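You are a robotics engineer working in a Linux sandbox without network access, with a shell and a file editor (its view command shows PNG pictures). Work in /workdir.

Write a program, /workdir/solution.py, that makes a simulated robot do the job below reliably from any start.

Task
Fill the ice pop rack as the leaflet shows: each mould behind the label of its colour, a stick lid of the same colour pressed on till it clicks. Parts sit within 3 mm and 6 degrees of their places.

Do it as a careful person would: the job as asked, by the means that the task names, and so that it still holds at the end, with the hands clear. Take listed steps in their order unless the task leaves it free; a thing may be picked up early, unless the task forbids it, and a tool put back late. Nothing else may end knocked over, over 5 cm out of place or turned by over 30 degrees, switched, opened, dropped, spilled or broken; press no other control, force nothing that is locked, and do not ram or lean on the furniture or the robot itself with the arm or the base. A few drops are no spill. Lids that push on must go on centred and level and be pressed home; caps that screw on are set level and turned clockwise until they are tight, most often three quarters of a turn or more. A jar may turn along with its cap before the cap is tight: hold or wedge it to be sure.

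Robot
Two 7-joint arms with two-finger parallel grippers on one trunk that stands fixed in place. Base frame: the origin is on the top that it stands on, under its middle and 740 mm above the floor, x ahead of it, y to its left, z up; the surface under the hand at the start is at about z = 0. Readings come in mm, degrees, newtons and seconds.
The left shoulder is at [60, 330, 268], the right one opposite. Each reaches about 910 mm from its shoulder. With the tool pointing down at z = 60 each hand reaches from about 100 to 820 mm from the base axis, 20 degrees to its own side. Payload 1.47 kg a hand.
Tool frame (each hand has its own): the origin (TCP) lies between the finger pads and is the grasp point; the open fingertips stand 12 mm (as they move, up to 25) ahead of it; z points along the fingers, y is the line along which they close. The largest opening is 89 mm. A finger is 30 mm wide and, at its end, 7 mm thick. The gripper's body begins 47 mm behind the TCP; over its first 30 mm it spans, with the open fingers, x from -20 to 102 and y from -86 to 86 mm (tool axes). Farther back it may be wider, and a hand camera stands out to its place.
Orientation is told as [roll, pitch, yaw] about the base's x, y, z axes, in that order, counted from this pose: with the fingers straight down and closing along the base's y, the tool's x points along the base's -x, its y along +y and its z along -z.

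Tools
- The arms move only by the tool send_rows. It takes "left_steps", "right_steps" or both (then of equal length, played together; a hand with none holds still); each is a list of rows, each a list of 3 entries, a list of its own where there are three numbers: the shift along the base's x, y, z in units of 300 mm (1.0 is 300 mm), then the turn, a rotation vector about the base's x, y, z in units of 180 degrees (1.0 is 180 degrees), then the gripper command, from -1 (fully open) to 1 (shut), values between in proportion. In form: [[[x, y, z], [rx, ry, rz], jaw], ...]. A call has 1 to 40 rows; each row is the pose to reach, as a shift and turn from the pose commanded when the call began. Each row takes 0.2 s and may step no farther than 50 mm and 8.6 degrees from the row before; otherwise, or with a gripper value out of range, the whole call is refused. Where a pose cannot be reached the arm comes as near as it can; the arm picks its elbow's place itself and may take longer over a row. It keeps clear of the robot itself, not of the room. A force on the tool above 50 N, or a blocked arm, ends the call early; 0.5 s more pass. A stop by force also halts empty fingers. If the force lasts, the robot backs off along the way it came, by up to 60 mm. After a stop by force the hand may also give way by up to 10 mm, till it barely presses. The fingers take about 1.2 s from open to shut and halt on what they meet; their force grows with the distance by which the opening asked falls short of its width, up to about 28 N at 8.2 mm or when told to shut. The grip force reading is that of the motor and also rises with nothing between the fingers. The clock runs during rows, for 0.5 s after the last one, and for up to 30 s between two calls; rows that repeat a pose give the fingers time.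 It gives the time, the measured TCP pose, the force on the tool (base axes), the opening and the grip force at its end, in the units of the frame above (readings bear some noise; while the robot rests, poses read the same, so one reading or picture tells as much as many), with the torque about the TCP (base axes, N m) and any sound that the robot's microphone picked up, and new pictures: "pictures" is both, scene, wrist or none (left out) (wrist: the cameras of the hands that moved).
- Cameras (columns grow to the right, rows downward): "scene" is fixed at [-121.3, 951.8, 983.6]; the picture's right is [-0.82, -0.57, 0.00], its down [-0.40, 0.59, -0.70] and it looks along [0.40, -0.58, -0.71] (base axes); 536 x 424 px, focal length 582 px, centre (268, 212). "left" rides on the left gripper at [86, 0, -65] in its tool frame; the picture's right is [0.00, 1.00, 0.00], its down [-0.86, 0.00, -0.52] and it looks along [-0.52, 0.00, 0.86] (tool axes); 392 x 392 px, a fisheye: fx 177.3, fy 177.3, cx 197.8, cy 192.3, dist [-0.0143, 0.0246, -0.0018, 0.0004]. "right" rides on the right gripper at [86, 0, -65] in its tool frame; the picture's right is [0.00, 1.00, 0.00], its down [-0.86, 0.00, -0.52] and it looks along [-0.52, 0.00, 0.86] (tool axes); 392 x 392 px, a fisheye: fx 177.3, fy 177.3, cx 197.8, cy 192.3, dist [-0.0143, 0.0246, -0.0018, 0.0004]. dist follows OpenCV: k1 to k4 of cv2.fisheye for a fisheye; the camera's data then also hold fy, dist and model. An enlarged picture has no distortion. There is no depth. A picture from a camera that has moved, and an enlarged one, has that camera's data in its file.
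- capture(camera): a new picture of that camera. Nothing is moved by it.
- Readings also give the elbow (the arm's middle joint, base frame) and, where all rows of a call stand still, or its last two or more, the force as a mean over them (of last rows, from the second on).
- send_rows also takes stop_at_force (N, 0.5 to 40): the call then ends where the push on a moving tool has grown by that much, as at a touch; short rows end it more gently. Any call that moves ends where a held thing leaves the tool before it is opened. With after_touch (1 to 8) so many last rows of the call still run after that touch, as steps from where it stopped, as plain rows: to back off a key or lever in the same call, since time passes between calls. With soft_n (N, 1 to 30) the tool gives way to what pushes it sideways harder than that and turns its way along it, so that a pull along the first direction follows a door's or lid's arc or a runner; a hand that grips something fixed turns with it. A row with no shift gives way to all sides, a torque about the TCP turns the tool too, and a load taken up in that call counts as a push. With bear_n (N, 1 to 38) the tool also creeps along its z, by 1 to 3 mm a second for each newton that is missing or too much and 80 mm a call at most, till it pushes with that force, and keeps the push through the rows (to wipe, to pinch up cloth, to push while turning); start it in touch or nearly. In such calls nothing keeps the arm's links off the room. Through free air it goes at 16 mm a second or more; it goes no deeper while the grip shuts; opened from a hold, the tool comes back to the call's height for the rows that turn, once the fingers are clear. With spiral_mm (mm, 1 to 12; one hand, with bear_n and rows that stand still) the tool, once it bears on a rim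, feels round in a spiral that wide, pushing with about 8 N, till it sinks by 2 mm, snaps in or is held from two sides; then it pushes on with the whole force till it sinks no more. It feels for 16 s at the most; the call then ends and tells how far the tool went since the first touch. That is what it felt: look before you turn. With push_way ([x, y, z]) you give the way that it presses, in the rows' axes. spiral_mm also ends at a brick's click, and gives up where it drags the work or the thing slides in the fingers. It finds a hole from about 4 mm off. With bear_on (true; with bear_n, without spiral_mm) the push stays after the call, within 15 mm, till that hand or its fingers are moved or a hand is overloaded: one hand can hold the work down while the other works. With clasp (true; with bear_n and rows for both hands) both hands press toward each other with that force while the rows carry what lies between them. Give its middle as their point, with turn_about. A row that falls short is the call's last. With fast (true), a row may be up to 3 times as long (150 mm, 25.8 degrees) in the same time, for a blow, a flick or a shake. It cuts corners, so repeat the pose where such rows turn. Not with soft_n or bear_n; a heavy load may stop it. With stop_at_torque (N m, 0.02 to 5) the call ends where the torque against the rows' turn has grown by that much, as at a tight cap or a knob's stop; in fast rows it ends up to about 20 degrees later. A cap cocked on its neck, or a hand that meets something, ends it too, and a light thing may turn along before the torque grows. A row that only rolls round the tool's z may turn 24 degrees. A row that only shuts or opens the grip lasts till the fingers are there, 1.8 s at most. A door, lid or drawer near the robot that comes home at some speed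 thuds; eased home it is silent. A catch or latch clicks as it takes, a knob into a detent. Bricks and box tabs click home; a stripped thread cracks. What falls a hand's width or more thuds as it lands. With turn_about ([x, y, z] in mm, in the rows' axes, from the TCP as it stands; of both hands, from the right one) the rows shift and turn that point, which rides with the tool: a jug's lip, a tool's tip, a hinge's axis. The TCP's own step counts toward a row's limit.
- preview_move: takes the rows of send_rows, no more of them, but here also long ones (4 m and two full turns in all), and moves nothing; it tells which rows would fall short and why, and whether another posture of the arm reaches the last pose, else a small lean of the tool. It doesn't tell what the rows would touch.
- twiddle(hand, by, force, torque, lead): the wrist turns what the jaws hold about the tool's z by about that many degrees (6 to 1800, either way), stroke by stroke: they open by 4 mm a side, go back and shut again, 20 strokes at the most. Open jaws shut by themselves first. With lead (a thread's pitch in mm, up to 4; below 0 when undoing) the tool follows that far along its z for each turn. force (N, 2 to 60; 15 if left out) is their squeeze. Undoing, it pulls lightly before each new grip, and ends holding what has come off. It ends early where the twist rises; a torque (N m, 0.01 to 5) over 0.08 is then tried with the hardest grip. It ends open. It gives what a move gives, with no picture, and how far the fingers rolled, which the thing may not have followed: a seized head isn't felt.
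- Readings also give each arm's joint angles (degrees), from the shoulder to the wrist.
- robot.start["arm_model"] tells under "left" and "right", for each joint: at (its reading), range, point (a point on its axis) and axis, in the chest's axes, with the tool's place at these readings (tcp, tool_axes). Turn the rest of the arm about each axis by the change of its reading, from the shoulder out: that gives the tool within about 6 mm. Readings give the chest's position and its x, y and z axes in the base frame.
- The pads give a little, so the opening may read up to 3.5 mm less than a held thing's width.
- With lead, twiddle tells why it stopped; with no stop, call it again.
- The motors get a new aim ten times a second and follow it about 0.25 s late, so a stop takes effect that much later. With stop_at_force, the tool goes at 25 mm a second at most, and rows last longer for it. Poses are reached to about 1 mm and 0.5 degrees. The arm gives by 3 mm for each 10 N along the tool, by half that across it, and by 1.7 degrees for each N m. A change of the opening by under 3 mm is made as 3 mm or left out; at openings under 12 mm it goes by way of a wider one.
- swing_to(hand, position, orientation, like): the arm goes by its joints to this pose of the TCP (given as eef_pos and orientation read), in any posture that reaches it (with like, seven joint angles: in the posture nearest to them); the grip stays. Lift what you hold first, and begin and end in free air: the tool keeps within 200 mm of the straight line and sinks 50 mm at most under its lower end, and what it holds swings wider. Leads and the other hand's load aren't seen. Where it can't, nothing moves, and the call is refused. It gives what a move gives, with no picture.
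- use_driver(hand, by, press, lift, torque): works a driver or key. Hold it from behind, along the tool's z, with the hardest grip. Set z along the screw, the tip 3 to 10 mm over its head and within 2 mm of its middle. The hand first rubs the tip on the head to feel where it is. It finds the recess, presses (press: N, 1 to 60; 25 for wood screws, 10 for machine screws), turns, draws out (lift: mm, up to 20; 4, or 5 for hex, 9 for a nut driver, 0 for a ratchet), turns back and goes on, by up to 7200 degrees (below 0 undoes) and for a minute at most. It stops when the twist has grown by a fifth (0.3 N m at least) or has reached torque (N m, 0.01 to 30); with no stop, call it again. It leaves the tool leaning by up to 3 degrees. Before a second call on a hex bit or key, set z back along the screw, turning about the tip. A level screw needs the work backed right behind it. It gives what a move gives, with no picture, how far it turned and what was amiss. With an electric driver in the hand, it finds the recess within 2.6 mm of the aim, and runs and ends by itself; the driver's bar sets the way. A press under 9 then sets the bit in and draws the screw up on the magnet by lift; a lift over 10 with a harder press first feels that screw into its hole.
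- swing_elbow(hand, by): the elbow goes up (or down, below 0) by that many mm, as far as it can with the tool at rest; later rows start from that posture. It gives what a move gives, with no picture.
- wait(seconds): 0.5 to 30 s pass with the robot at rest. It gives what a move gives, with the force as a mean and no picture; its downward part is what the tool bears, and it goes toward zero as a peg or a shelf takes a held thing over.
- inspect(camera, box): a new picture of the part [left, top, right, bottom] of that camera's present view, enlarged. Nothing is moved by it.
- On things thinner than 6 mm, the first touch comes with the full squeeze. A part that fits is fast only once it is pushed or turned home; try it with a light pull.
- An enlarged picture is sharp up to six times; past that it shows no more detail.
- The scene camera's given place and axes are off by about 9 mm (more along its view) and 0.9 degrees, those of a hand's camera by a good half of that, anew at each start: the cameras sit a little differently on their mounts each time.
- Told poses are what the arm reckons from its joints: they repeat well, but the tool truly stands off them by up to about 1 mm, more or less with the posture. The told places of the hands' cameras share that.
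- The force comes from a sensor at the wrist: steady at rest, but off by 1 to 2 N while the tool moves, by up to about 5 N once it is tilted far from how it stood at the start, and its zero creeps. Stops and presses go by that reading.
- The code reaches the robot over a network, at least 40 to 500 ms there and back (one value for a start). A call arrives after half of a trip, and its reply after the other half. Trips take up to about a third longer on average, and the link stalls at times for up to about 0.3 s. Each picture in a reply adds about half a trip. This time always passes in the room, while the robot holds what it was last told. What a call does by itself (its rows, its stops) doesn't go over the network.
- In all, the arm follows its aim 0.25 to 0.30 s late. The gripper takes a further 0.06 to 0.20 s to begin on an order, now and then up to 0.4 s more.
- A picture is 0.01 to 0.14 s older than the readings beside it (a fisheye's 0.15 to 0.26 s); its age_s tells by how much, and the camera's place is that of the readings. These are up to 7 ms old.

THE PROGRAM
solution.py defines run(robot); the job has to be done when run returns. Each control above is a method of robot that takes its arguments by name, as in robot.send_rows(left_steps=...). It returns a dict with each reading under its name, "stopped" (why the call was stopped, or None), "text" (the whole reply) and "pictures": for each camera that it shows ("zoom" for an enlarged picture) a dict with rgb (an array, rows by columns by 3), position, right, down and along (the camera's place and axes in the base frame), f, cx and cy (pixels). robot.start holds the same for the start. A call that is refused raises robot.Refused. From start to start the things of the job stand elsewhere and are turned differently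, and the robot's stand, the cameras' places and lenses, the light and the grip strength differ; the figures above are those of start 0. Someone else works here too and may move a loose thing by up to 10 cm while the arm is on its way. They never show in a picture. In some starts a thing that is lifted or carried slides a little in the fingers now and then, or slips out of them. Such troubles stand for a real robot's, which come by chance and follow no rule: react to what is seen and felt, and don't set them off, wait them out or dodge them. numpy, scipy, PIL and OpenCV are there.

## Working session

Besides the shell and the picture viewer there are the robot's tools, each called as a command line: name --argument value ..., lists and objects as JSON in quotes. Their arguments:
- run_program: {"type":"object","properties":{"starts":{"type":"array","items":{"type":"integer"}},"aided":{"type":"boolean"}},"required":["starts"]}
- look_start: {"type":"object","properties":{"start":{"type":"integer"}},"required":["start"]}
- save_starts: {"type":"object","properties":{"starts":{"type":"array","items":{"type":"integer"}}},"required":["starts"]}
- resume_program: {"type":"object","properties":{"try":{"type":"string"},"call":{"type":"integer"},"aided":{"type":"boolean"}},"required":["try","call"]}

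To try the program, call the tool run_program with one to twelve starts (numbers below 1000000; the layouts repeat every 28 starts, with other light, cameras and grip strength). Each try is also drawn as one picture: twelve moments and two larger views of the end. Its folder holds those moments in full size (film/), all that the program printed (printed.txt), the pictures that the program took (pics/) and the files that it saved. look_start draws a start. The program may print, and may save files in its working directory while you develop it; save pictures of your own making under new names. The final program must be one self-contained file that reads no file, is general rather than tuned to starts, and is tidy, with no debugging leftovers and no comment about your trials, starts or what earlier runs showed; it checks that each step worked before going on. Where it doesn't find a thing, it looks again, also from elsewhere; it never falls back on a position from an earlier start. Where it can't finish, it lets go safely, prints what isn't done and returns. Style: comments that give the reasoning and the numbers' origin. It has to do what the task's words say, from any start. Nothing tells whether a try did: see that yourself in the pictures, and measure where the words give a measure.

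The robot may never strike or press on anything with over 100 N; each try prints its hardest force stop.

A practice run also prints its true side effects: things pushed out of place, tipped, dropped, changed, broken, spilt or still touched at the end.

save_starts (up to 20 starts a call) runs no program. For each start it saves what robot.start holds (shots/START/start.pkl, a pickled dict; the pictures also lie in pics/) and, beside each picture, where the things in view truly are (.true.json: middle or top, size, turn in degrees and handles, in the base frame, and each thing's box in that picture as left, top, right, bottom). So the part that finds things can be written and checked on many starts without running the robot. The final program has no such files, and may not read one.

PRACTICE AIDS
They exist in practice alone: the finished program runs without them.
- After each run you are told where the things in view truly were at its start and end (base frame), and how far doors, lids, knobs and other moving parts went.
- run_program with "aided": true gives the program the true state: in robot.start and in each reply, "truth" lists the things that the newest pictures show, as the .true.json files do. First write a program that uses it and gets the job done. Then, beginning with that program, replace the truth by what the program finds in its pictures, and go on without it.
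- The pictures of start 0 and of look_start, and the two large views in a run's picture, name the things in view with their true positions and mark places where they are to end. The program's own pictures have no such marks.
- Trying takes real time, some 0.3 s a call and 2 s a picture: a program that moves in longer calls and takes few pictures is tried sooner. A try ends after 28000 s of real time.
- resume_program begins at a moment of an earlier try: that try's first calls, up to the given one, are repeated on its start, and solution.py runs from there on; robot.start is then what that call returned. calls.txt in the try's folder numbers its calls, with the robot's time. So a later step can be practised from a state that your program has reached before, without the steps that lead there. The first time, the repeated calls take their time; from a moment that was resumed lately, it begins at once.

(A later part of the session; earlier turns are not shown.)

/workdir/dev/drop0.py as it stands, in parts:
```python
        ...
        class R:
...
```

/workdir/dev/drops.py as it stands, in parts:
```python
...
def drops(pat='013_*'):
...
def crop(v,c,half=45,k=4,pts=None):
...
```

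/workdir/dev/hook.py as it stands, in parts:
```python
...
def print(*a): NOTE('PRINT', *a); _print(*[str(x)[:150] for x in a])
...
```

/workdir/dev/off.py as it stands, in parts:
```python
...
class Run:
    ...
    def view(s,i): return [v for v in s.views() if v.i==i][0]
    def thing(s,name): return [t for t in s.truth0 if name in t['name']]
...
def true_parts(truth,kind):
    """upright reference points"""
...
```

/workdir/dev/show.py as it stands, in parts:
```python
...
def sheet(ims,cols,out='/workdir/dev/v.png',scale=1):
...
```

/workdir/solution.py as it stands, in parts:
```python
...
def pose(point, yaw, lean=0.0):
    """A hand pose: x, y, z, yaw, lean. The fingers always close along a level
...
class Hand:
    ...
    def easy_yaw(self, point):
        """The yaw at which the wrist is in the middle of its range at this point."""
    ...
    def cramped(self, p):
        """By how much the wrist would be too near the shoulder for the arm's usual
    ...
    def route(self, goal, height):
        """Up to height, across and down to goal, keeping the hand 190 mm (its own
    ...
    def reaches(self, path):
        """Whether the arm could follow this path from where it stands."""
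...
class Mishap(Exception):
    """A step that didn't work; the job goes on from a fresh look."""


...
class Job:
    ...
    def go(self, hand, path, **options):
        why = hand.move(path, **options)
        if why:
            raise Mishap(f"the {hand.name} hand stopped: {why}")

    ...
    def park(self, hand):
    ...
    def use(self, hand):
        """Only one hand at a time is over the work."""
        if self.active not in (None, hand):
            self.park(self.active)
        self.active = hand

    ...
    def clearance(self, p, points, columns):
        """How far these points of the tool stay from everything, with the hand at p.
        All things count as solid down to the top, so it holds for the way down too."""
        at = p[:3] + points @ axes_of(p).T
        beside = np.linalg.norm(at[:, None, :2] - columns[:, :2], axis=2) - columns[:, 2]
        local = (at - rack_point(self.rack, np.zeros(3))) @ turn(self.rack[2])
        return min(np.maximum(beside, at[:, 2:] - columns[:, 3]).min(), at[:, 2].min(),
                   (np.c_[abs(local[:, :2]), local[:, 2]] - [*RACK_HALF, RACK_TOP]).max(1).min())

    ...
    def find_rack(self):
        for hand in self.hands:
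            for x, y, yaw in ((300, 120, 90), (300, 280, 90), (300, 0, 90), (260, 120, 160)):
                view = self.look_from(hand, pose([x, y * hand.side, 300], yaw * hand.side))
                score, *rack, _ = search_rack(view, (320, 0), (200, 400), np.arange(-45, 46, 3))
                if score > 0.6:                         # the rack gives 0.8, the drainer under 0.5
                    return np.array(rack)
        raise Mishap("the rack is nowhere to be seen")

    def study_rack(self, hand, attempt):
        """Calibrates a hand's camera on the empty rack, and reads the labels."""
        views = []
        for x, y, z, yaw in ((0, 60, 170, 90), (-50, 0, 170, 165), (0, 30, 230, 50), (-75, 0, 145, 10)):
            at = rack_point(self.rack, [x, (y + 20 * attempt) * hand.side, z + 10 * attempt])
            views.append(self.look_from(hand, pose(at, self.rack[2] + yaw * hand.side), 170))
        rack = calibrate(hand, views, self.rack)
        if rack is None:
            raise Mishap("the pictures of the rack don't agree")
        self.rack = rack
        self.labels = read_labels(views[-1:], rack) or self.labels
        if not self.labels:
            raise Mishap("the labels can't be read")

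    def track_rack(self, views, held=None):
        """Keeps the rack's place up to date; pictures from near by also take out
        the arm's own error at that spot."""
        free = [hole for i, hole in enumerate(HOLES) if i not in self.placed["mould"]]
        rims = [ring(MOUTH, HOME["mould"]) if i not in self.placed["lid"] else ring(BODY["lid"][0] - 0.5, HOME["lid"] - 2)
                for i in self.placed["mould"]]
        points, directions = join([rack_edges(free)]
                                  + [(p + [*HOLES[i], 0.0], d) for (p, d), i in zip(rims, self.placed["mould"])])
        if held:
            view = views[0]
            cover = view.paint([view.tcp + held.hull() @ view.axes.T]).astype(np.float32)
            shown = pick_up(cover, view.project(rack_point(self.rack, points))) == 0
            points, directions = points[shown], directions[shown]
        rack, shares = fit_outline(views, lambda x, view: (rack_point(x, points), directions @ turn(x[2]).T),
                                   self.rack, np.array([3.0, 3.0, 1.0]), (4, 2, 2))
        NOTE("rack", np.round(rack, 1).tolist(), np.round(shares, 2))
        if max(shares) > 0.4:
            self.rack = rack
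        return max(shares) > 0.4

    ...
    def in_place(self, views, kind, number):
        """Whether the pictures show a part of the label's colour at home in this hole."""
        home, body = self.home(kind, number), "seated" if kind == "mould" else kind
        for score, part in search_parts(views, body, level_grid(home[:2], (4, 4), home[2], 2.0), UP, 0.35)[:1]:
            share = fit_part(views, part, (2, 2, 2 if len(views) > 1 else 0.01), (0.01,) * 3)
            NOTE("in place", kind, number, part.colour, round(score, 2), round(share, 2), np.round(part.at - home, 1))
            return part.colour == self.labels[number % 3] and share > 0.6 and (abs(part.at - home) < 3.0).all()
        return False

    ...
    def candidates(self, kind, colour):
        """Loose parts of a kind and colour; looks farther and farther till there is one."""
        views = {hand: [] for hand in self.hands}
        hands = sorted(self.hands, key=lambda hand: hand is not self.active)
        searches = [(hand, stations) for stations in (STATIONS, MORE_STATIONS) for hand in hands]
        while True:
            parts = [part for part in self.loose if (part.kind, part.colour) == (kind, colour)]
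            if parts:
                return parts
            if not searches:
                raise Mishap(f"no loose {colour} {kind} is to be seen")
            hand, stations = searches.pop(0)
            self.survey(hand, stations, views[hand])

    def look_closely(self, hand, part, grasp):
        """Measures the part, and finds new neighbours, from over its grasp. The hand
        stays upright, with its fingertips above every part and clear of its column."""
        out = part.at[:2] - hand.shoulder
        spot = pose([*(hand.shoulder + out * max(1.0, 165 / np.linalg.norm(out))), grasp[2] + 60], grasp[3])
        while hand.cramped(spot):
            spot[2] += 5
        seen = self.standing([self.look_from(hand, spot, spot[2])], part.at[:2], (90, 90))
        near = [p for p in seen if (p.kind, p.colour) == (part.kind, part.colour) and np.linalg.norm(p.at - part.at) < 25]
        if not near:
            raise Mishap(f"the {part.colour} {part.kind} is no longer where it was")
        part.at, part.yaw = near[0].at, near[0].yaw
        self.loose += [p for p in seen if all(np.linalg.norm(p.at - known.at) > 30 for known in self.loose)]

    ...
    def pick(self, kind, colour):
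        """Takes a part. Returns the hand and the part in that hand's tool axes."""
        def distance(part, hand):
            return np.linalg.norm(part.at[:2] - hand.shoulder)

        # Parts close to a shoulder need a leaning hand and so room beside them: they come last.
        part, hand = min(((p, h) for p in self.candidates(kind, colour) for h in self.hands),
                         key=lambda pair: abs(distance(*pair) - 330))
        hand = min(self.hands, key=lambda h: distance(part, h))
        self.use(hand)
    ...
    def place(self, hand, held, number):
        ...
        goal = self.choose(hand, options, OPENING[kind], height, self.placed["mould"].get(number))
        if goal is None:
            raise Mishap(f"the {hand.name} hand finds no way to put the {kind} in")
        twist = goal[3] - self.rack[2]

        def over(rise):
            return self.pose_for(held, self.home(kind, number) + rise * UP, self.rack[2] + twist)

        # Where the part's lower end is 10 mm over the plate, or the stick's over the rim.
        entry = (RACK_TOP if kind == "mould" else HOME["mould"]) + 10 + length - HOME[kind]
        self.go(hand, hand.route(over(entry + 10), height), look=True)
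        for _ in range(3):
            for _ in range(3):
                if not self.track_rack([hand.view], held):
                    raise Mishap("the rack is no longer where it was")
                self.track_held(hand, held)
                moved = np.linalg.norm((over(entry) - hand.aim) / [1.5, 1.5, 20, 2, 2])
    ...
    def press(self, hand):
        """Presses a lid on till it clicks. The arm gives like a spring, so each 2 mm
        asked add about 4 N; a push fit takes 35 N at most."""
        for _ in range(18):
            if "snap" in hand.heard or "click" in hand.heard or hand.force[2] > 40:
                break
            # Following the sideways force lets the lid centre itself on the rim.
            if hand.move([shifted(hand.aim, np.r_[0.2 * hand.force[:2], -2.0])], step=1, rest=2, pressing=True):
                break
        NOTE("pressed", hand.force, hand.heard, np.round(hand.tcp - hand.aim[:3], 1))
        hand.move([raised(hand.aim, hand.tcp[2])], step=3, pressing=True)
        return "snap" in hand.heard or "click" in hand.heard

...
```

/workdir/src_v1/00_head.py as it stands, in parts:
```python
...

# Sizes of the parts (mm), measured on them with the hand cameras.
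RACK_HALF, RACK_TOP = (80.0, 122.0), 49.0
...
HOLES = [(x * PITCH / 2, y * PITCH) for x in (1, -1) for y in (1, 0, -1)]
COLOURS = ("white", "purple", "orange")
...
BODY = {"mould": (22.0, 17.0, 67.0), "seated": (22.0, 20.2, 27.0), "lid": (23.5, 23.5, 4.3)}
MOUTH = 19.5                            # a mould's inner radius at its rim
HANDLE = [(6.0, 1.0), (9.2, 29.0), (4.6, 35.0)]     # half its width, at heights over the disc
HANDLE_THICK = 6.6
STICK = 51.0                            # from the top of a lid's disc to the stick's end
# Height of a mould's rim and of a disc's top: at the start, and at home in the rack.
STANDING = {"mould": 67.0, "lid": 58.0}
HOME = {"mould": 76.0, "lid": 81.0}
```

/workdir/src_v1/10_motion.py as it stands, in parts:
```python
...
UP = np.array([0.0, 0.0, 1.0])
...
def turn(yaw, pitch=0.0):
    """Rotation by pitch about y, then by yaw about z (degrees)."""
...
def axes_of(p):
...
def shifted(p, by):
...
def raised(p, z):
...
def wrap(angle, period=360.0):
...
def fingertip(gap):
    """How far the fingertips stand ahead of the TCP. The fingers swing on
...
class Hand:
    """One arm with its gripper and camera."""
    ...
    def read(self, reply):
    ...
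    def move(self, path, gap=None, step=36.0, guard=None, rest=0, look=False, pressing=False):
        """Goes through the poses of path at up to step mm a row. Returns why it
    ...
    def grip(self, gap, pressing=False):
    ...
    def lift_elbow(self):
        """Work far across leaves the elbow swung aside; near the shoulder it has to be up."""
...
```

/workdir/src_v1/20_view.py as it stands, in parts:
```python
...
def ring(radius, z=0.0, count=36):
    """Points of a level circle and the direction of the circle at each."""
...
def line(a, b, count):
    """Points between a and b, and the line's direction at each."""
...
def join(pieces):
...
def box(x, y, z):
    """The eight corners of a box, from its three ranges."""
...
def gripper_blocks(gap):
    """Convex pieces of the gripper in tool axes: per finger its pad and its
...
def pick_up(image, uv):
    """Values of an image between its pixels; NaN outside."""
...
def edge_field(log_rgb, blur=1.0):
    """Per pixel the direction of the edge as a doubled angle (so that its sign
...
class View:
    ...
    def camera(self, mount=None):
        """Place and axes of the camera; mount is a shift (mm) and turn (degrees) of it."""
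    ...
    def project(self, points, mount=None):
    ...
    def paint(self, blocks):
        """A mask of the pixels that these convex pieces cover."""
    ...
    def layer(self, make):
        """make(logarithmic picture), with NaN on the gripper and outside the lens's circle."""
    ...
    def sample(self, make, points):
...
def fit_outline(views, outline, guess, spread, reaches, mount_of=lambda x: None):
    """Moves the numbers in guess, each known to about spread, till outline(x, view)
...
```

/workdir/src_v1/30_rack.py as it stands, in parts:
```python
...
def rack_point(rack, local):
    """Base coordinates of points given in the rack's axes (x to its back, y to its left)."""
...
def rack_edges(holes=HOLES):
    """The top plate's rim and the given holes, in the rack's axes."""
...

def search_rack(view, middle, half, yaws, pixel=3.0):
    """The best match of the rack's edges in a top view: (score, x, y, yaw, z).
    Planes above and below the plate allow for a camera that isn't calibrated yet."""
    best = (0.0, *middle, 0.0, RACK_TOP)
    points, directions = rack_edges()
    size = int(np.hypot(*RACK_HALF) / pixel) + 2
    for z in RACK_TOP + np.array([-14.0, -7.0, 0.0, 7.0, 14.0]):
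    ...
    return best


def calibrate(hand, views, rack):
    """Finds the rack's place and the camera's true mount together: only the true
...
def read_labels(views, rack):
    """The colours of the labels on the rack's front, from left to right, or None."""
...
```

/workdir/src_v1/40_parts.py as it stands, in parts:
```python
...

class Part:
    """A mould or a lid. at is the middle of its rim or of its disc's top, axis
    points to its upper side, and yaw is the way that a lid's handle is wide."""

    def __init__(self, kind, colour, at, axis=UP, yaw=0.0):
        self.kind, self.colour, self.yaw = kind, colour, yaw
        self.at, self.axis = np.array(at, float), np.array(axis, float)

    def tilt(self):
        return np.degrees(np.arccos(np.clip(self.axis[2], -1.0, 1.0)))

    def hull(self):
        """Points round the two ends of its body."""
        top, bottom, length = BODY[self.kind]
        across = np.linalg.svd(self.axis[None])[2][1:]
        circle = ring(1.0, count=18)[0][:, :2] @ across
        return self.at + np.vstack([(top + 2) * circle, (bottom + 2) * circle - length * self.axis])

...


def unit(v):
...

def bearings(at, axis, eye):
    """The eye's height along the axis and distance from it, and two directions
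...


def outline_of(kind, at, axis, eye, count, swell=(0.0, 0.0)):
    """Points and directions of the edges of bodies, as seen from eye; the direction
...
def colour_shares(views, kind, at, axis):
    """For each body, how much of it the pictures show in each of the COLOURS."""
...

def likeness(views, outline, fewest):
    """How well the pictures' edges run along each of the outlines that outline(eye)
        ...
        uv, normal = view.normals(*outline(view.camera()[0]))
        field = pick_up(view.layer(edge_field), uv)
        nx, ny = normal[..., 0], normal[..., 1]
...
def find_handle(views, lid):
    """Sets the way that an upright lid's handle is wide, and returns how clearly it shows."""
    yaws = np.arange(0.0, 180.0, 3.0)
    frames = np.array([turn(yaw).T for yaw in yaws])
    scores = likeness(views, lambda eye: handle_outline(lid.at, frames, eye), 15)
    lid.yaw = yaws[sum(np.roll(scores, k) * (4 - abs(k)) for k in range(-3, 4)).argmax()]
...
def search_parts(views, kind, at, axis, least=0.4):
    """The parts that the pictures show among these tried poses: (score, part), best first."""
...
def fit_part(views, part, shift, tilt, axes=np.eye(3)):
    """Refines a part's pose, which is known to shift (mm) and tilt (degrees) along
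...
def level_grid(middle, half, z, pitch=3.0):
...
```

View /workdir/dev/v.png

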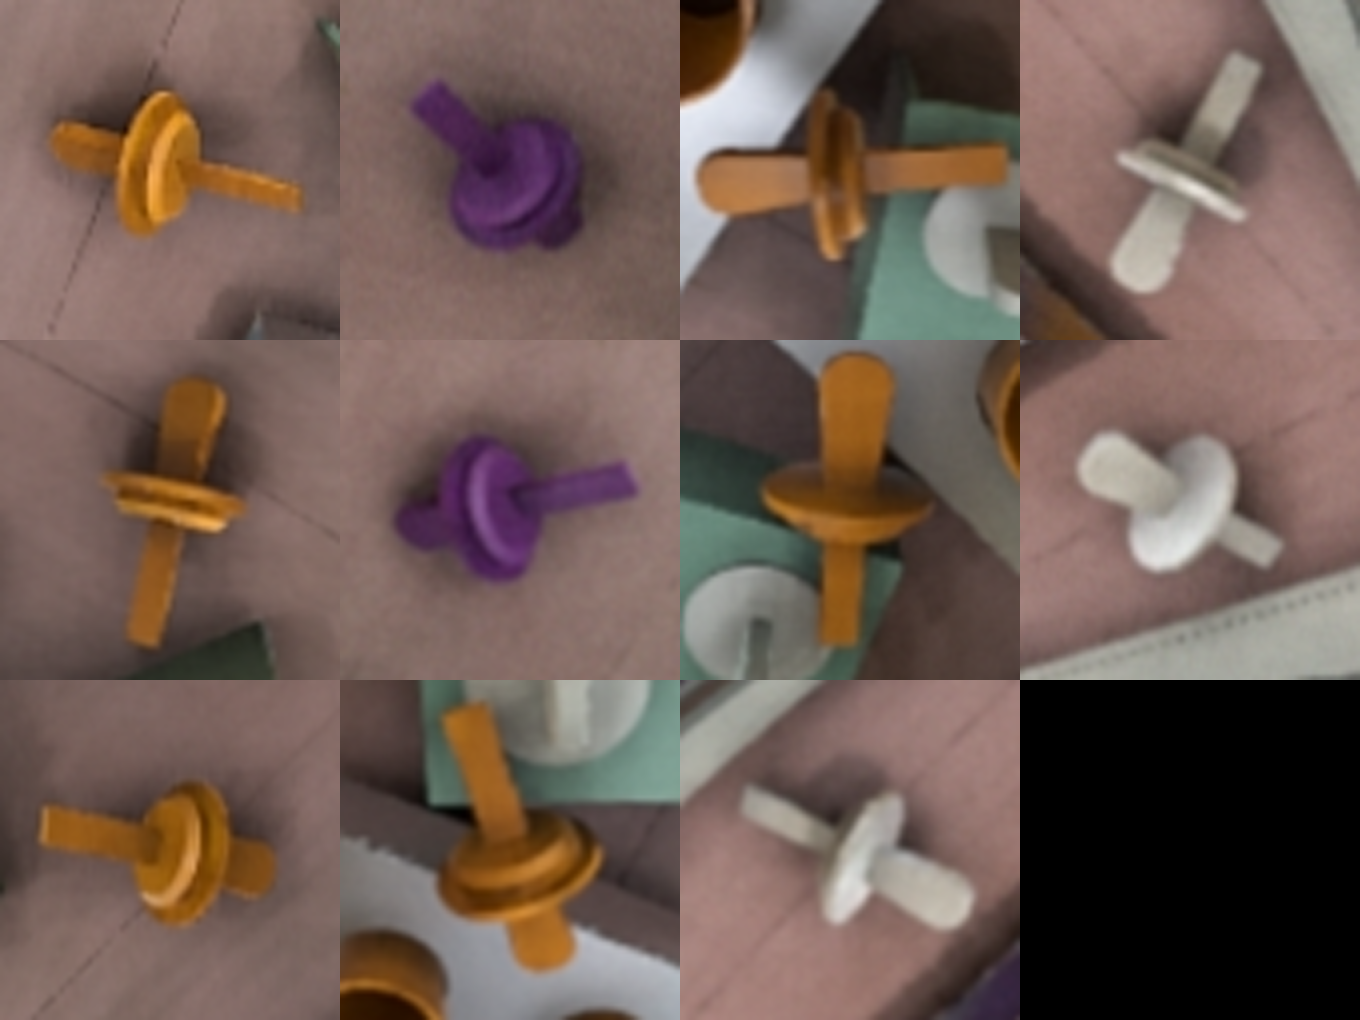

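```bash
cd /workdir && cat > src/45_fallen.py <<'E'

# ---------------------------------------------------------------- parts that have fallen

def coarse_edges(log_rgb):
    return edge_field(log_rgb, 2.2)


def flat_outline():
    """The edges of a lid's handle and stick, which lie in one plane."""
    corners = [(w, 0.0, h) for w, h in HANDLE] + [(-w, 0.0, h) for w, h in HANDLE[::-1]]
    stick = [(w * STICK_HALF, 0.0, -h) for w, h in ((1, PLUG[1]), (1, STICK), (-1, STICK), (-1, PLUG[1]))]
    return join([line(a, b, int(np.linalg.norm(np.subtract(a, b)) / 8) + 1)
                 for chain in (corners, stick) for a, b in zip(chain, chain[1:])])


def pose_scores(views, kind, colour, at, frames, edges):
    """How well the pictures show a part at each of these poses; the rows of a
    frame are the ways that its handle is wide and thick, and its axis."""
    axis = frames[:, 2]
    score = likeness(views, lambda eye: outline_of(kind, at, axis, eye, 16), 10, edges)
    heights = (-8, -25, -42, -59)
    if kind == "lid":
        points, directions = flat_outline()

        def flat(eye):
            # The disc hides what lies behind it.
            eye = (frames @ (eye - at)[..., None]).transpose(0, 2, 1)
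            part = points[:, 2:] / (points[:, 2:] - eye[..., 2:])
            hidden = (part > 0) & (part < 1) & (np.linalg.norm(points + part * (eye - points), axis=-1, keepdims=True) < 25)
            return at[:, None] + points @ frames, np.where(hidden, np.nan, directions @ frames)

        score = np.sqrt(np.maximum(score, 0) * np.maximum(likeness(views, flat, 8, edges), 0))
        heights = (30, 18, -3)
    inside = at[:, None] + np.array(heights)[:, None] * axis[:, None]
    return score * np.minimum(1.0, coloured(views, colour, inside).mean(1) + 0.15)


def coloured(views, colour, points):
    """For each point, the share of the pictures that show this colour there."""
    seen = np.array([view.sample(colour_maps, points)[..., COLOURS.index(colour)] for view in views])
    return np.nansum(seen, 0) / np.maximum(np.isfinite(seen).sum(0), 2)


def search_any_pose(views, kind, colour, spots, possible):
    """Finds parts that lie anyhow with their middles near spots: (score, part), best
    first. All axes are tried on blurred edges, and the best poses then refined by
    small random changes. possible(at, axis) rules poses out."""
    spots = spots[coloured(views, colour, spots) > 0.6]
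    frames = np.array([turn(yaw, tilt).T[[1, 0, 2]] * [[1], [-1], [1]] for tilt in np.arange(0, 181, 22.5)
                       for yaw in np.linspace(0, 360, int(15 * np.sin(np.radians(tilt))) + 1, endpoint=False)])
    to_top = BODY[kind][2] / 2

    def rate(middles, frames, edges):
        at, scores = middles + to_top * frames[:, 2], np.zeros(len(middles))
        some = np.flatnonzero(possible(at, frames[:, 2]))
        for i in range(0, len(some), 4000):
            few = some[i:i + 4000]
            scores[few] = pose_scores(views, kind, colour, at[few], frames[few], edges)
        return scores

    if not len(spots):
        return []
    scores = np.array([rate(spots, np.tile(frame, (len(spots), 1, 1)), coarse_edges) for frame in frames])
    best = np.argsort(-scores.ravel())[:600]
    middles, frames = spots[best % len(spots)], frames[best // len(spots)]
    random = np.random.default_rng(0)
    for step, edges, keep in ((3, coarse_edges, 300), (2, coarse_edges, 150), (2, edge_field, 100), (1.5, edge_field, 60),
                              (1, edge_field, 60), (1, edge_field, 60), (0.6, edge_field, 60)):
        # Each pose is tried against 19 near ones; a turn of 3 degrees moves a rim by about 1 mm.
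        change = random.normal(0.0, step, (len(middles), 20, 6)) * (np.arange(20) > 0)[:, None]
        middles = (middles[:, None] + change[..., :3]).reshape(-1, 3)
        spin = Rotation.from_rotvec(change[..., 3:].reshape(-1, 3) * [3, 3, 8], degrees=True).as_matrix()
        frames = spin @ np.repeat(frames, 20, 0)
        scores = rate(middles, frames, edges)
        best = scores.reshape(-1, 20).argmax(1) + np.arange(0, len(scores), 20)
        best = best[np.argsort(-scores[best])[:keep]]
        middles, frames, scores = middles[best], frames[best], scores[best]
    found = []
    for i, (middle, frame) in enumerate(zip(middles, frames)):
        if scores[i] > 0 and (np.linalg.norm(middles[:i] - middle, axis=1) > 25).all():
            found.append((scores[i], Part(kind, colour, middle + to_top * frame[2], frame[2])))
    return found
E
python3 - <<'E'
s=open('/workdir/src/40_parts.py').read()
s=s.replace('def likeness(views, outline, fewest):','def likeness(views, outline, fewest, edges=edge_field):').replace('pick_up(view.layer(edge_field), uv)','pick_up(view.layer(edges), uv)')
open('/workdir/src/40_parts.py','w').write(s)
s=open('/workdir/src/00_head.py').read()
s=s.replace("STICK = 51.0                            # from the top of a lid's disc to the stick's end","PLUG = (18.0, 10.0)                     # its radius, and its depth from the top of the disc\nSTICK, STICK_HALF = 51.0, 5.5           # from the top of the disc to its end; half its width")
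open('/workdir/src/00_head.py','w').write(s)
E
cat > dev/t_f.py <<'E'
from drops import *
from multiprocessing import Pool
D=drops()
mode=sys.argv[1]
if len(sys.argv)>2: D=[d for d in D if d.name in sys.argv[2:]]
def centre(p): return p.at-p.axis*(33 if p.kind=='mould' else 7.8)
def one(k):
    d=D[k];t=time.time()
    V=d.V if mode=='c' else d.S
    half=(50,50) if mode=='c' else (150,150)
    spots=np.vstack([level_grid(d.c[:2]+[3,-2],half,z,7.0) for z in np.arange(19,125,7.)])
    def possible(at,axis):
        top,bottom,length=BODY[d.kind];lv=np.hypot(axis[:,0],axis[:,1])
        ends=((0,22),(-67,17)) if d.kind=='mould' else ((-2,23.5),(35,0),(-51,0))
        return np.min([at[:,2]+h*axis[:,2]-r*lv for h,r in ends],0)>-5
    F=search_any_pose(V,d.kind,d.colour,spots,possible)
    ok=[i for i,(s,p) in enumerate(F) if np.linalg.norm(centre(p)-d.c)<12]
    others=[np.array(t['centre']) for t in d.truth if d.colour in t['name'] and d.kind in t['name']]
    false=[s for s,p in F if all(np.linalg.norm(centre(p)-o)>12 for o in others+[d.c])]
    txt=f'{d.name:7s}{d.kind[0]} {d.colour[0]} z{d.c[2]:.0f} t{d.tilt:.0f}: '
    p=None
    if ok:
        s,p=F[ok[0]];txt+=f'#{ok[0]} s={s:.2f} e={np.linalg.norm(centre(p)-d.c):.1f} dt={p.tilt()-d.tilt:.0f}'
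    else: txt+='MISSED'
    txt+=f' false={max(false+[0]):.2f} {time.time()-t:.0f}s'
    p=p or (F[0][1] if F else None)
    v=V[len(V)//2]
    im=crop(v,d.c,37,2,None if p is None else np.vstack([outline_of(p.kind,p.at,p.axis,v.camera()[0],24)[0],p.at+np.outer(range(0,35,4),p.axis)]))
    cv2.putText(im,d.name,(2,12),0,.42,(255,255,0),1)
    return txt,im
with Pool(2) as P: out=P.map(one,range(len(D)),1)
T=[t for t,_ in out]
for i in range(0,len(T),2): print(' | '.join(f'{t:58s}' for t in T[i:i+2]))
sheet([i for _,i in out],10)
E
cd dev; OMP_NUM_THREADS=1 OPENBLAS_NUM_THREADS=1 timeout 570 python3 t_f.py c
```

```text
14#119 m o z68 t86: #0 s=0.87 e=0.8 dt=-1 false=0.00 3s    | 14#141 l o z24 t113: #0 s=0.53 e=2.7 dt=5 false=0.33 3s   
14#162 l p z69 t67: #0 s=0.57 e=1.2 dt=0 false=0.44 5s     | 14#183 l w z20 t67: #0 s=0.75 e=0.6 dt=4 false=0.00 4s    
14#225 l p z93 t0: #0 s=0.53 e=0.6 dt=3 false=0.41 6s      | 15#35  m w z20 t86: #0 s=0.86 e=2.8 dt=9 false=0.00 2s    
15#57  m p z83 t0: #0 s=0.81 e=1.6 dt=1 false=0.00 2s      | 15#131 m o z111 t0: #0 s=0.93 e=2.7 dt=1 false=0.00 2s    
15#175 l p z55 t15: #0 s=0.69 e=0.9 dt=-0 false=0.00 2s    | 15#197 l w z20 t67: #0 s=0.61 e=1.8 dt=-3 false=0.27 3s   
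15#218 l o z37 t142: #0 s=0.51 e=1.7 dt=5 false=0.00 2s    | 16#45  m p z20 t86: #0 s=0.69 e=1.5 dt=-0 false=0.00 2s   
16#83  m w z19 t86: #0 s=0.72 e=3.6 dt=-0 false=0.00 2s    | 16#122 m o z20 t86: #0 s=0.87 e=1.2 dt=-1 false=0.00 2s   
16#144 l o z24 t117: #0 s=0.71 e=1.7 dt=-2 false=0.00 1s   | 16#166 l p z24 t117: #0 s=0.58 e=1.1 dt=2 false=0.00 2s   
16#187 l w z20 t67: #0 s=0.65 e=2.9 dt=2 false=0.00 2s     | 16#210 l o z28 t126: #0 s=0.66 e=1.0 dt=-2 false=0.00 2s  
16#256 l w z57 t180: #0 s=0.53 e=1.3 dt=-2 false=0.00 11s  | 18#67  m o z19 t86: #0 s=0.83 e=0.5 dt=-2 false=0.00 2s   
18#125 m o z83 t0: #0 s=0.84 e=3.3 dt=1 false=0.00 2s      | 18#147 l o z24 t115: #0 s=0.73 e=1.5 dt=-0 false=0.00 2s  
18#170 l p z87 t68: #0 s=0.55 e=0.9 dt=1 false=0.50 3s     | 18#191 l w z20 t69: #0 s=0.75 e=0.6 dt=0 false=0.00 2s    
18#212 l o z24 t116: MISSED false=0.50 1s                  | 19#50  m p z20 t86: #0 s=0.78 e=1.4 dt=-2 false=0.00 2s   
19#88  m w z19 t86: #0 s=0.71 e=2.2 dt=-1 false=0.00 2s    | 19#144 l o z37 t142: #0 s=0.61 e=3.3 dt=4 false=0.38 2s   
19#165 l p z24 t117: #0 s=0.70 e=2.1 dt=1 false=0.00 1s    | 19#187 l w z24 t117: #0 s=0.68 e=2.1 dt=-1 false=0.00 2s  
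20#34  m w z20 t86: #0 s=0.84 e=1.7 dt=-1 false=0.00 2s    | 20#140 l o z57 t95: #0 s=0.70 e=1.1 dt=0 false=0.00 3s    
20#183 l w z88 t89: #0 s=0.61 e=2.7 dt=-2 false=0.42 6s    | 20#204 l o z73 t117: #0 s=0.59 e=1.1 dt=-3 false=0.00 2s  
20#225 l p z74 t67: #0 s=0.62 e=1.5 dt=2 false=0.00 1s     | 21#100 m p z20 t86: #0 s=0.81 e=1.6 dt=-1 false=0.00 1s   
21#140 l o z24 t118: #0 s=0.58 e=1.6 dt=4 false=0.00 2s    | 21#161 l p z56 t18: #0 s=0.63 e=3.6 dt=-4 false=0.00 1s   
21#245 l w z57 t87: #0 s=0.47 e=4.8 dt=7 false=0.28 10s    | 22#36  m w z20 t86: #0 s=0.83 e=1.7 dt=-1 false=0.00 2s   
22#144 l o z102 t0: #0 s=0.60 e=2.0 dt=3 false=0.43 1s     | 22#189 l w z33 t124: #0 s=0.67 e=1.6 dt=0 false=0.37 9s   
22#212 l o z62 t95: #0 s=0.62 e=2.0 dt=-4 false=0.37 3s   
```

View /workdir/dev/v.png

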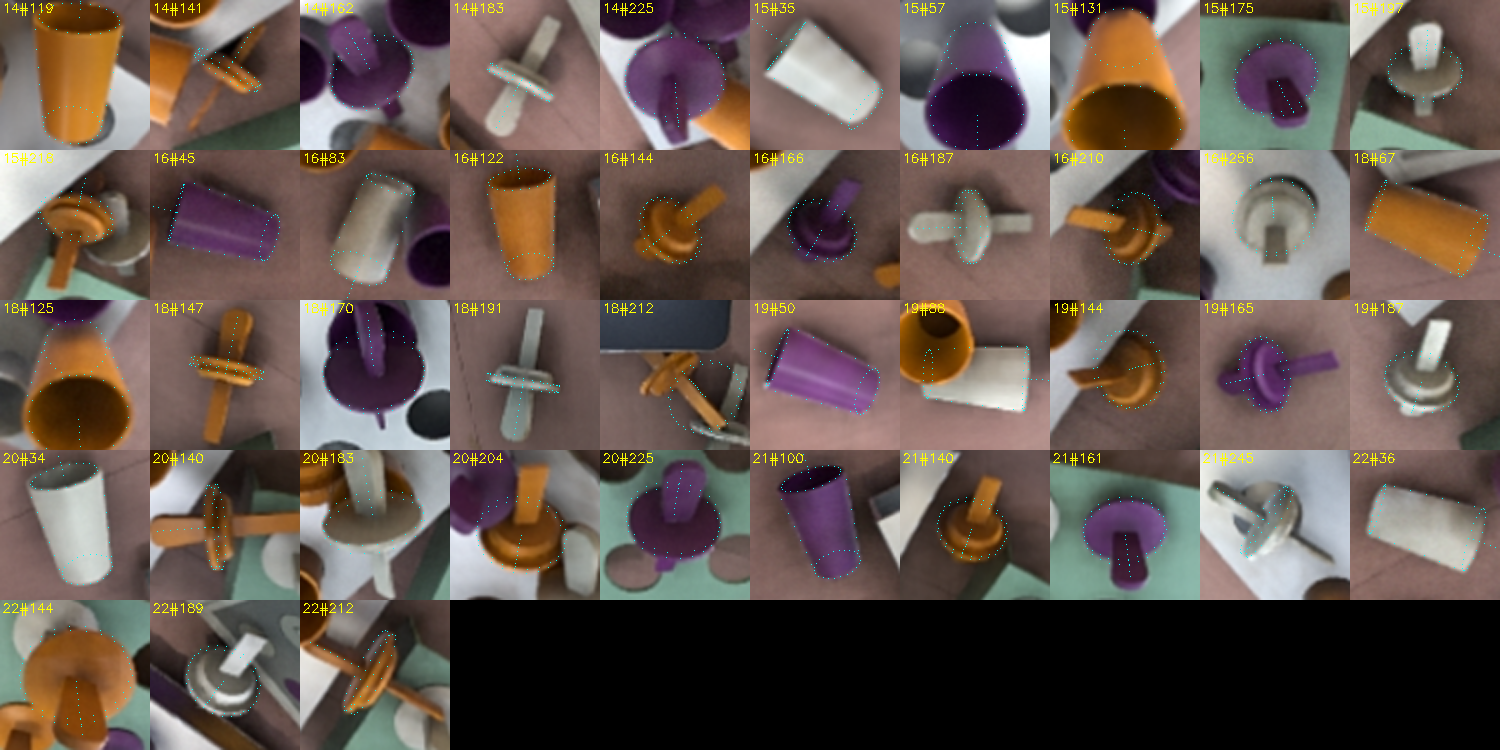

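```bash
cd /workdir/dev; cp v.png v1.png; OMP_NUM_THREADS=1 OPENBLAS_NUM_THREADS=1 timeout 570 python3 t_f.py s
```

```text
14#119 m o z68 t86: MISSED false=0.00 3s                   | 14#141 l o z24 t113: #3 s=0.62 e=6.1 dt=-4 false=0.67 4s  
14#162 l p z69 t67: MISSED false=0.00 0s                   | 14#183 l w z20 t67: MISSED false=0.39 2s                  
14#225 l p z93 t0: MISSED false=0.00 0s                    | 15#35  m w z20 t86: #0 s=0.87 e=2.6 dt=5 false=0.00 6s    
15#57  m p z83 t0: #0 s=0.90 e=5.6 dt=3 false=0.00 2s      | 15#131 m o z111 t0: #0 s=0.90 e=3.1 dt=3 false=0.81 2s    
15#175 l p z55 t15: #1 s=0.70 e=5.5 dt=162 false=0.00 3s   | 15#197 l w z20 t67: #1 s=0.54 e=0.7 dt=-4 false=0.61 9s   
15#218 l o z37 t142: MISSED false=0.63 3s                  | 16#45  m p z20 t86: #0 s=0.77 e=0.7 dt=6 false=0.00 2s    
16#83  m w z19 t86: #0 s=0.68 e=2.8 dt=10 false=0.62 8s    | 16#122 m o z20 t86: #0 s=0.78 e=1.1 dt=2 false=0.00 2s    
16#144 l o z24 t117: #1 s=0.65 e=2.2 dt=-4 false=0.80 3s   | 16#166 l p z24 t117: #1 s=0.58 e=2.5 dt=-2 false=0.63 2s  
16#187 l w z20 t67: MISSED false=0.58 3s                   | 16#210 l o z28 t126: MISSED false=0.80 4s                 
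16#256 l w z57 t180: #1 s=0.62 e=5.6 dt=-21 false=0.63 12s | 18#67  m o z19 t86: #0 s=0.84 e=1.8 dt=-2 false=0.00 2s   
18#125 m o z83 t0: #0 s=0.83 e=2.0 dt=1 false=0.00 2s      | 18#147 l o z24 t115: #0 s=0.72 e=2.5 dt=-2 false=0.00 3s  
18#170 l p z87 t68: MISSED false=0.69 2s                   | 18#191 l w z20 t69: #0 s=0.67 e=1.1 dt=-2 false=0.57 10s  
18#212 l o z24 t116: #0 s=0.55 e=6.9 dt=5 false=0.00 2s    | 19#50  m p z20 t86: #0 s=0.77 e=1.2 dt=-4 false=0.00 2s   
19#88  m w z19 t86: MISSED false=0.00 15s                  | 19#144 l o z37 t142: MISSED false=0.70 5s                 
19#165 l p z24 t117: MISSED false=0.73 3s                  | 19#187 l w z24 t117: #0 s=0.51 e=2.1 dt=1 false=0.42 14s  
20#34  m w z20 t86: #0 s=0.92 e=5.2 dt=4 false=0.00 10s    | 20#140 l o z57 t95: #2 s=0.66 e=1.9 dt=-5 false=0.72 5s   
20#183 l w z88 t89: #0 s=0.61 e=2.7 dt=-3 false=0.45 15s   | 20#204 l o z73 t117: MISSED false=0.72 3s                 
20#225 l p z74 t67: #0 s=0.62 e=2.3 dt=-1 false=0.00 3s    | 21#100 m p z20 t86: MISSED false=0.00 2s                  
21#140 l o z24 t118: MISSED false=0.69 5s                  | 21#161 l p z56 t18: #1 s=0.62 e=5.4 dt=-5 false=0.00 4s   
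21#245 l w z57 t87: #1 s=0.42 e=6.6 dt=-43 false=0.43 16s  | 22#36  m w z20 t86: #0 s=0.75 e=4.1 dt=3 false=0.71 8s    
22#144 l o z102 t0: #0 s=0.67 e=1.8 dt=2 false=0.64 6s     | 22#189 l w z33 t124: #0 s=0.64 e=3.6 dt=-3 false=0.63 34s 
22#212 l o z62 t95: MISSED false=0.68 5s                  
```

```bash
cd /workdir && cat src/*.py > solution.py && cat >> solution.py <<'E'
def NOTE(*a): pass
def run(robot):
    job = Job(robot)
    for hand in job.hands[::-1]: job.park(hand)
    hand = job.hands[1]
    job.go(hand, hand.route(pose([330, -250, 215], -120), 215))
    out = []
    for lean, z in ((55, 35), (45, 35), (-25, 40), (-38, 70)):
        for ang in (-25, 45):
            rows = []
            for r in (250, 300, 350, 400, 450, 520):
                at = np.r_[hand.shoulder + r * np.array([np.cos(np.radians(ang)), np.sin(np.radians(ang))]), z]
                s = ''
                for off in range(-135, 136, 30):
                    p = pose(at, hand.easy_yaw(at) + off, lean)
                    ok = hand.reaches(hand.route(p, 180))
                    s += ('C' if hand.cramped(p) else 'o') if ok else ('c' if hand.cramped(p) else '.')
                rows.append(f'{r}:{s}')
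            out.append(f'lean {lean} dir {ang} ' + ' '.join(rows))
    open('map.txt', 'w').write('\n'.join(out) + '\n')
E
```

```text
(no output)
```

run_program --starts '[2]' --aided true

```text
start 2: the program ran to its end; ended at 198 s after 483 calls; force stops 0; side effects: none; picture: runs/014_start2/film.png
truly, at the start (base frame, mm): white ice pop mould middle [424.0, 280.0, 34.0], turned -107.0 degrees; white ice pop mould middle [217.0, 347.0, 34.0], turned -6.0 degrees; purple ice pop mould middle [279.0, 187.0, 34.0], turned -86.0 degrees; purple ice pop mould middle [361.0, 170.0, 34.0], turned -112.0 degrees; orange ice pop mould middle [189.0, 236.0, 34.0], turned -54.0 degrees; orange ice pop mould middle [287.0, 384.0, 34.0], turned -120.0 degrees; white stick lid middle [243.0, -313.0, 51.0], turned -93.0 degrees; white stick lid middle [324.0, -187.0, 51.0], turned -93.0 degrees; purple stick lid middle [318.0, -317.0, 51.0], turned -93.0 degrees; purple stick lid middle [246.0, -248.0, 51.0], turned -93.0 degrees; orange stick lid middle [249.0, -183.0, 51.0], turned -93.0 degrees; orange stick lid middle [321.0, -252.0, 51.0], turned -93.0 degrees; stick drainer middle [283.0, -250.0, 27.0], turned -93.0 degrees; ice pop rack middle [310.0, 0.0, 25.0], turned -90.0 degrees; leaflet middle [673.0, 8.0, 133.0], turned -100.0 degrees
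truly, at the end (base frame, mm): white ice pop mould middle [424.0, 280.0, 34.0], turned -107.0 degrees; white ice pop mould middle [217.0, 347.0, 34.0], turned -6.0 degrees; purple ice pop mould middle [279.0, 187.0, 34.0], turned -86.0 degrees; purple ice pop mould middle [361.0, 170.0, 34.0], turned -112.0 degrees; orange ice pop mould middle [189.0, 236.0, 34.0], turned -54.0 degrees; orange ice pop mould middle [287.0, 384.0, 34.0], turned -120.0 degrees; white stick lid middle [243.0, -313.0, 51.0], turned -93.0 degrees; white stick lid middle [324.0, -187.0, 51.0], turned -93.0 degrees; purple stick lid middle [318.0, -317.0, 51.0], turned -93.0 degrees; purple stick lid middle [246.0, -248.0, 51.0], turned -93.0 degrees; orange stick lid middle [249.0, -183.0, 51.0], turned -93.0 degrees; orange stick lid middle [321.0, -252.0, 51.0], turned -93.0 degrees; stick drainer middle [283.0, -250.0, 27.0], turned -93.0 degrees; ice pop rack middle [310.0, 0.0, 25.0], turned -90.0 degrees; leaflet middle [673.0, 8.0, 133.0], turned -100.0 degrees
```

```bash
cd /workdir && cat runs/014_start2/map.txt
```

```text
lean 55 dir -25 250:oooCcccooo 300:ooooccoooo 350:oooooooooo 400:oooooooooo 450:oooooooooo 520:oooooooooo
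lean 55 dir 45 250:oooCcccooo 300:ooooccoooo 350:oooooooooo 400:oooooooooo 450:oooooooooo 520:oooooooooo
lean 45 dir -25 250:oooccccooo 300:ooooccoooo 350:oooooooooo 400:oooooooooo 450:oooooooooo 520:oooooooooo
lean 45 dir 45 250:oooccccooo 300:ooooccoooo 350:oooooooooo 400:oooooooooo 450:oooooooooo 520:oooooooooo
lean -25 dir -25 250:CooooooooC 300:oooooooooo 350:oooooooooo 400:oooooooooo 450:oooooooooo 520:oooooooooo
lean -25 dir 45 250:CooooooooC 300:oooooooooo 350:oooooooooo 400:oooooooooo 450:oooooooooo 520:oooooooooo
lean -38 dir -25 250:CooooooooC 300:CooooooooC 350:oooooooooo 400:oooooooooo 450:oooooooooo 520:oooooooooo
lean -38 dir 45 250:cooooooooC 300:CooooooooC 350:oooooooooo 400:oooooooooo 450:oooooooooo 520:oooooooooo
```

```bash
cd /workdir && python3 - <<'E'
s=open('src/40_parts.py').read()
old=s[s.index('class Part:'):s.index('    def tilt(self):')]
s=s.replace(old,'''class Part:
    """A mould or a lid. at is the middle of its rim or of its disc's top, axis
    points to its upper side, and yaw is the way that a lid's handle is wide.
    A stray part isn't known to stand on the top or in the drainer."""

    def __init__(self, kind, colour, at, axis=UP, stray=False):
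        self.kind, self.colour, self.stray = kind, colour, stray
        self.at, self.axis = np.array(at, float), np.array(axis, float)
        self.yaw, self.mishaps = 0.0, 0

    def __str__(self):
        return f"the {self.colour} {self.kind}"

    def middle(self):
        return self.at - self.axis * BODY[self.kind][2] / 2

''')
s=s.replace('''def bearings(at, axis, eye):''','''def depth_below(kind, axis):
    """How far a part with this axis reaches below its point at."""
    ends = ((0, 22), (-67, 17)) if kind == "mould" else ((-2, 23.5), (35, 0), (-STICK, 0))
    return np.max([r * np.hypot(axis[..., 0], axis[..., 1]) - h * axis[..., 2] for h, r in ends], 0)


def bearings(at, axis, eye):''')
s=s.replace('''    """Sets the way that an upright lid's handle is wide, and returns how clearly it shows."""
    yaws = np.arange(0.0, 180.0, 3.0)
    frames = np.array([turn(yaw).T for yaw in yaws])
''','''    """Sets the way that the handle of a fairly upright lid is wide, and returns how clearly it shows."""
    yaws = np.arange(0.0, 180.0, 3.0)
    tip = Rotation.from_rotvec(np.cross(UP, lid.axis)).as_matrix()
    frames = np.array([(tip @ turn(yaw)).T for yaw in yaws])
''')
open('src/40_parts.py','w').write(s)
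s=open('src/30_rack.py').read()
s=s.replace('def search_rack(view, middle, half, yaws, pixel=3.0):','def search_rack(view, middle, half, yaws, holes=HOLES, pixel=3.0):').replace('''    points, directions = rack_edges()
    size''','''    points, directions = rack_edges(holes)
    size''')
open('src/30_rack.py','w').write(s)
E
cat > src/45_fallen.py <<'E'

# ---------------------------------------------------------------- parts in any pose

def coarse_edges(log_rgb):
    return edge_field(log_rgb, 2.2)


def flat_outline():
    """The edges of a lid's handle and stick, which lie in one plane."""
    handle = [(w, 0.0, h) for w, h in HANDLE] + [(-w, 0.0, h) for w, h in HANDLE[::-1]]
    stick = [(w * STICK_HALF, 0.0, -h) for w, h in ((1, PLUG), (1, STICK), (-1, STICK), (-1, PLUG))]
    return join([line(a, b, int(np.linalg.norm(np.subtract(a, b)) / 8) + 1)
                 for chain in (handle, stick) for a, b in zip(chain, chain[1:])])


def coloured(views, colour, points):
    """For each point, the share of the pictures that show this colour there."""
    seen = np.array([view.sample(colour_maps, points)[..., COLOURS.index(colour)] for view in views])
    return np.nansum(seen, 0) / np.maximum(np.isfinite(seen).sum(0), 2)


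def pose_scores(views, kind, colour, at, frames, edges, buried):
    """How well the pictures show a part at each of these poses, from 0 to 1. The rows
    of a frame are the ways that a handle is wide and thick, and the part's axis.
    buried(points) tells which points lie inside the rack or the drainer."""
    axis = frames[:, 2]

    def body(eye):
        points, directions = outline_of(kind, at, axis, eye, 16)
        return points, np.where(buried(points)[..., None], np.nan, directions)

    def flat(eye):
        local, directions = flat_outline()
        points = at[:, None] + local @ frames
        # The disc hides a point if the ray to it crosses the disc's plane within the rim.
        eye = (frames @ (eye - at)[..., None]).transpose(0, 2, 1)
        share = local[:, 2] / (local[:, 2] - eye[..., 2])
        hidden = (abs(share - 0.5) < 0.5) & (np.linalg.norm(local + share[..., None] * (eye - local), axis=-1) < 25)
        return points, np.where((hidden | buried(points))[..., None], np.nan, directions @ frames)

    score = np.maximum(likeness(views, body, 10, edges), 0)
    if kind == "lid":
        score = np.sqrt(score * np.maximum(likeness(views, flat, 8, edges), 0))
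    heights = np.array((30, 18, -3) if kind == "lid" else (-6, -16, -26, -50))
    return score * np.minimum(1.0, coloured(views, colour, at[:, None] + heights[:, None] * axis[:, None]).mean(1) + 0.15)


def best_spread(places, scores, count):
    """Indices of the count best scores, with no more than a third of them in any 40 mm cell."""
    order = np.argsort(-scores)[:40 * count]
    order = order[scores[order] > 0]
    cells = (places[order] // 40) @ [1, 100, 10000]
    rank = np.zeros(len(order))
    for cell in set(cells):
        rank[cells == cell] = np.arange((cells == cell).sum())
    return order[rank < count / 3][:count]


def search_any_pose(views, kind, colour, spots, possible, buried):
    """Finds parts that lie anyhow with their middles near spots: (score, part), best
    first. All axes are tried on blurred edges, and the best poses are then refined
    by small random changes. possible(middles) rules places out."""
    to_top = BODY[kind][2] / 2

    def rate(middles, frames, edges):
        at, scores = middles + to_top * frames[:, 2], np.zeros(len(middles))
        some = np.flatnonzero(at[:, 2] - depth_below(kind, frames[:, 2]) > -5)
        for i in range(0, len(some), 4000):
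            few = some[i:i + 4000]
            scores[few] = pose_scores(views, kind, colour, at[few], frames[few], edges, buried)
        return scores

    spots = spots[coloured(views, colour, spots) > 0.6]
    spots = spots[possible(spots)]
    # Axes about 23 degrees apart; a lid comes to rest with its flat side level.
    frames = np.array([(turn(yaw, tilt) @ turn(90)).T for tilt in np.arange(0, 181, 22.5)
                       for yaw in np.linspace(0, 360, max(4, int(15 * np.sin(np.radians(tilt)))), endpoint=False)])
    scores = np.concatenate([rate(spots, np.tile(frame, (len(spots), 1, 1)), coarse_edges) for frame in frames])
    middles = np.tile(spots, (len(frames), 1))
    best = best_spread(middles, scores, 600)
    middles, frames = middles[best], frames[best // max(len(spots), 1)]
    random = np.random.default_rng(0)
    for step, keep in ((3, 300), (2.5, 150), (2, 100), (1.5, 60), (1, 60), (1, 60), (0.6, 60)):
        if not len(middles):
            return []
        # Each pose is tried against 19 near ones; a turn of 3 degrees moves a rim by about 1 mm.
        change = random.normal(0.0, step, (len(middles), 20, 6)) * (np.arange(20) > 0)[:, None]
        middles = (middles[:, None] + change[..., :3]).reshape(-1, 3)
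        spin = Rotation.from_rotvec(change[..., 3:].reshape(-1, 3) * [3, 3, 8], degrees=True).as_matrix()
        frames = spin @ np.repeat(frames, 20, 0)
        scores = rate(middles, frames, coarse_edges if step > 2 else edge_field) * possible(middles)
        best = scores.reshape(-1, 20).argmax(1) + np.arange(0, len(scores), 20)
        best = best[best_spread(middles[best], scores[best], keep)]
        middles, frames, scores = middles[best], frames[best], scores[best]
    return [(scores[i], Part(kind, colour, middles[i] + to_top * frames[i, 2], frames[i, 2], stray=True))
            for i in range(len(middles)) if (np.linalg.norm(middles[:i] - middles[i], axis=1) > 25).all()]
E
sed -i 's/^PLUG = .*/PLUG = 10.0                             # from the top of the disc to the end of the plug under it/' src/00_head.py
cat > src/48_scene.py <<'E'

# ---------------------------------------------------------------- what stands where

class Scene:
    """What is known of the things on the top."""

    def __init__(self, hands):
        self.rack = self.labels = None
        self.drainer = []                               # its box, once that is known
        self.loose = []                                 # parts that are still to be placed
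        self.placed = {"mould": set(), "lid": set()}    # numbers of the holes
        # The robot's trunk and the columns of its arms, as (x, y, radius, top).
        self.robot = [(0.0, 0.0, 60.0, 1000.0)] + [(*hand.shoulder, 60.0, 150.0) for hand in hands]

    def home(self, kind, number):
        return rack_point(self.rack, [*HOLES[number], HOME[kind]])

    def parts(self):
        return self.loose + [Part(kind, self.labels[n % 3], self.home(kind, n))
                             for kind, numbers in self.placed.items() for n in numbers]

    def free_holes(self):
        return [hole for n, hole in enumerate(HOLES) if n not in self.placed["mould"]]

    def columns(self, without=None):
        return np.array(self.robot + [c for part in self.parts() if part is not without for c in part.columns()])

    def note_drainer(self):
        """The drainer reaches 36 mm beyond the lids that stand in it."""
        lids = np.array([part.at[:2] for part in self.loose if part.kind == "lid"], np.float32)
        if len(lids) >= 3:
            middle, size, yaw = cv2.minAreaRect(lids[np.linalg.norm(lids - np.median(lids, 0), axis=1) < 150])
            self.drainer = [((*middle, yaw), np.array(size) / 2 + 36.0, STANDING["lid"] - BODY["lid"][2])]

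    def box_distances(self, points):
        """For the rack and the drainer, how far each point is beside it and above it."""
        for place, half, top in [(self.rack, RACK_HALF, RACK_TOP), *self.drainer]:
            beside = abs((points[..., :2] - place[:2]) @ turn(place[2])[:2, :2]) - half
            yield np.maximum(beside[..., 0], beside[..., 1]), points[..., 2] - top

    def buried(self, points):
        return np.any([np.maximum(beside, above) < -2 for beside, above in self.box_distances(points)], 0)

    def room(self, points, columns, steep=1.0):
        """How far each point is from the top and from the things on it, which count
        as solid down to it. Distances upward are multiplied by steep."""
        beside = np.linalg.norm(points[:, None, :2] - columns[:, :2], axis=2) - columns[:, 2]
        return np.min([steep * points[:, 2], np.maximum(beside, steep * (points[:, 2:] - columns[:, 3])).min(1),
                       *(np.maximum(beside, steep * above) for beside, above in self.box_distances(points))], 0)

    def clearance(self, p, points, columns):
        """How far these points of the tool stay from everything, with the hand at p."""
        at = p[:3] + points @ axes_of(p).T
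        # The leaflet stands somewhere behind the rack and the part, and leans
        # back at 54 degrees; it is taken to be as near as it could be.
        foot = max(self.rack[0] + RACK_HALF[0] + 15, p[0] + 30)
        leaflet = (foot - at[:, 0]) * np.sin(np.radians(54)) + at[:, 2] * np.cos(np.radians(54))
        # Heights are known better than places, so 6 mm above a thing do as well as 12 beside it.
        return min(self.room(at - 2 * UP, columns, 3.0).min(), leaflet.min())

    def track_rack(self, views, held=None):
        """Keeps the rack's place up to date; pictures from near by also take out
        the arm's own error at that spot. Returns whether the rack is there."""
        pieces = [rack_edges(self.free_holes())]
        for n in self.placed["mould"]:
            points, directions = (ring(BODY["lid"][0] - 0.5, HOME["lid"] - 2) if n in self.placed["lid"]
                                  else ring(MOUTH, HOME["mould"]))
            pieces.append((points + [*HOLES[n], 0.0], directions))
        points, directions = join(pieces)
        if held:
            view = views[0]
            cover = view.paint([view.tcp + held.hull() @ view.axes.T]).astype(np.float32)
            shown = pick_up(cover, view.project(rack_point(self.rack, points))) == 0
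            points, directions = points[shown], directions[shown]
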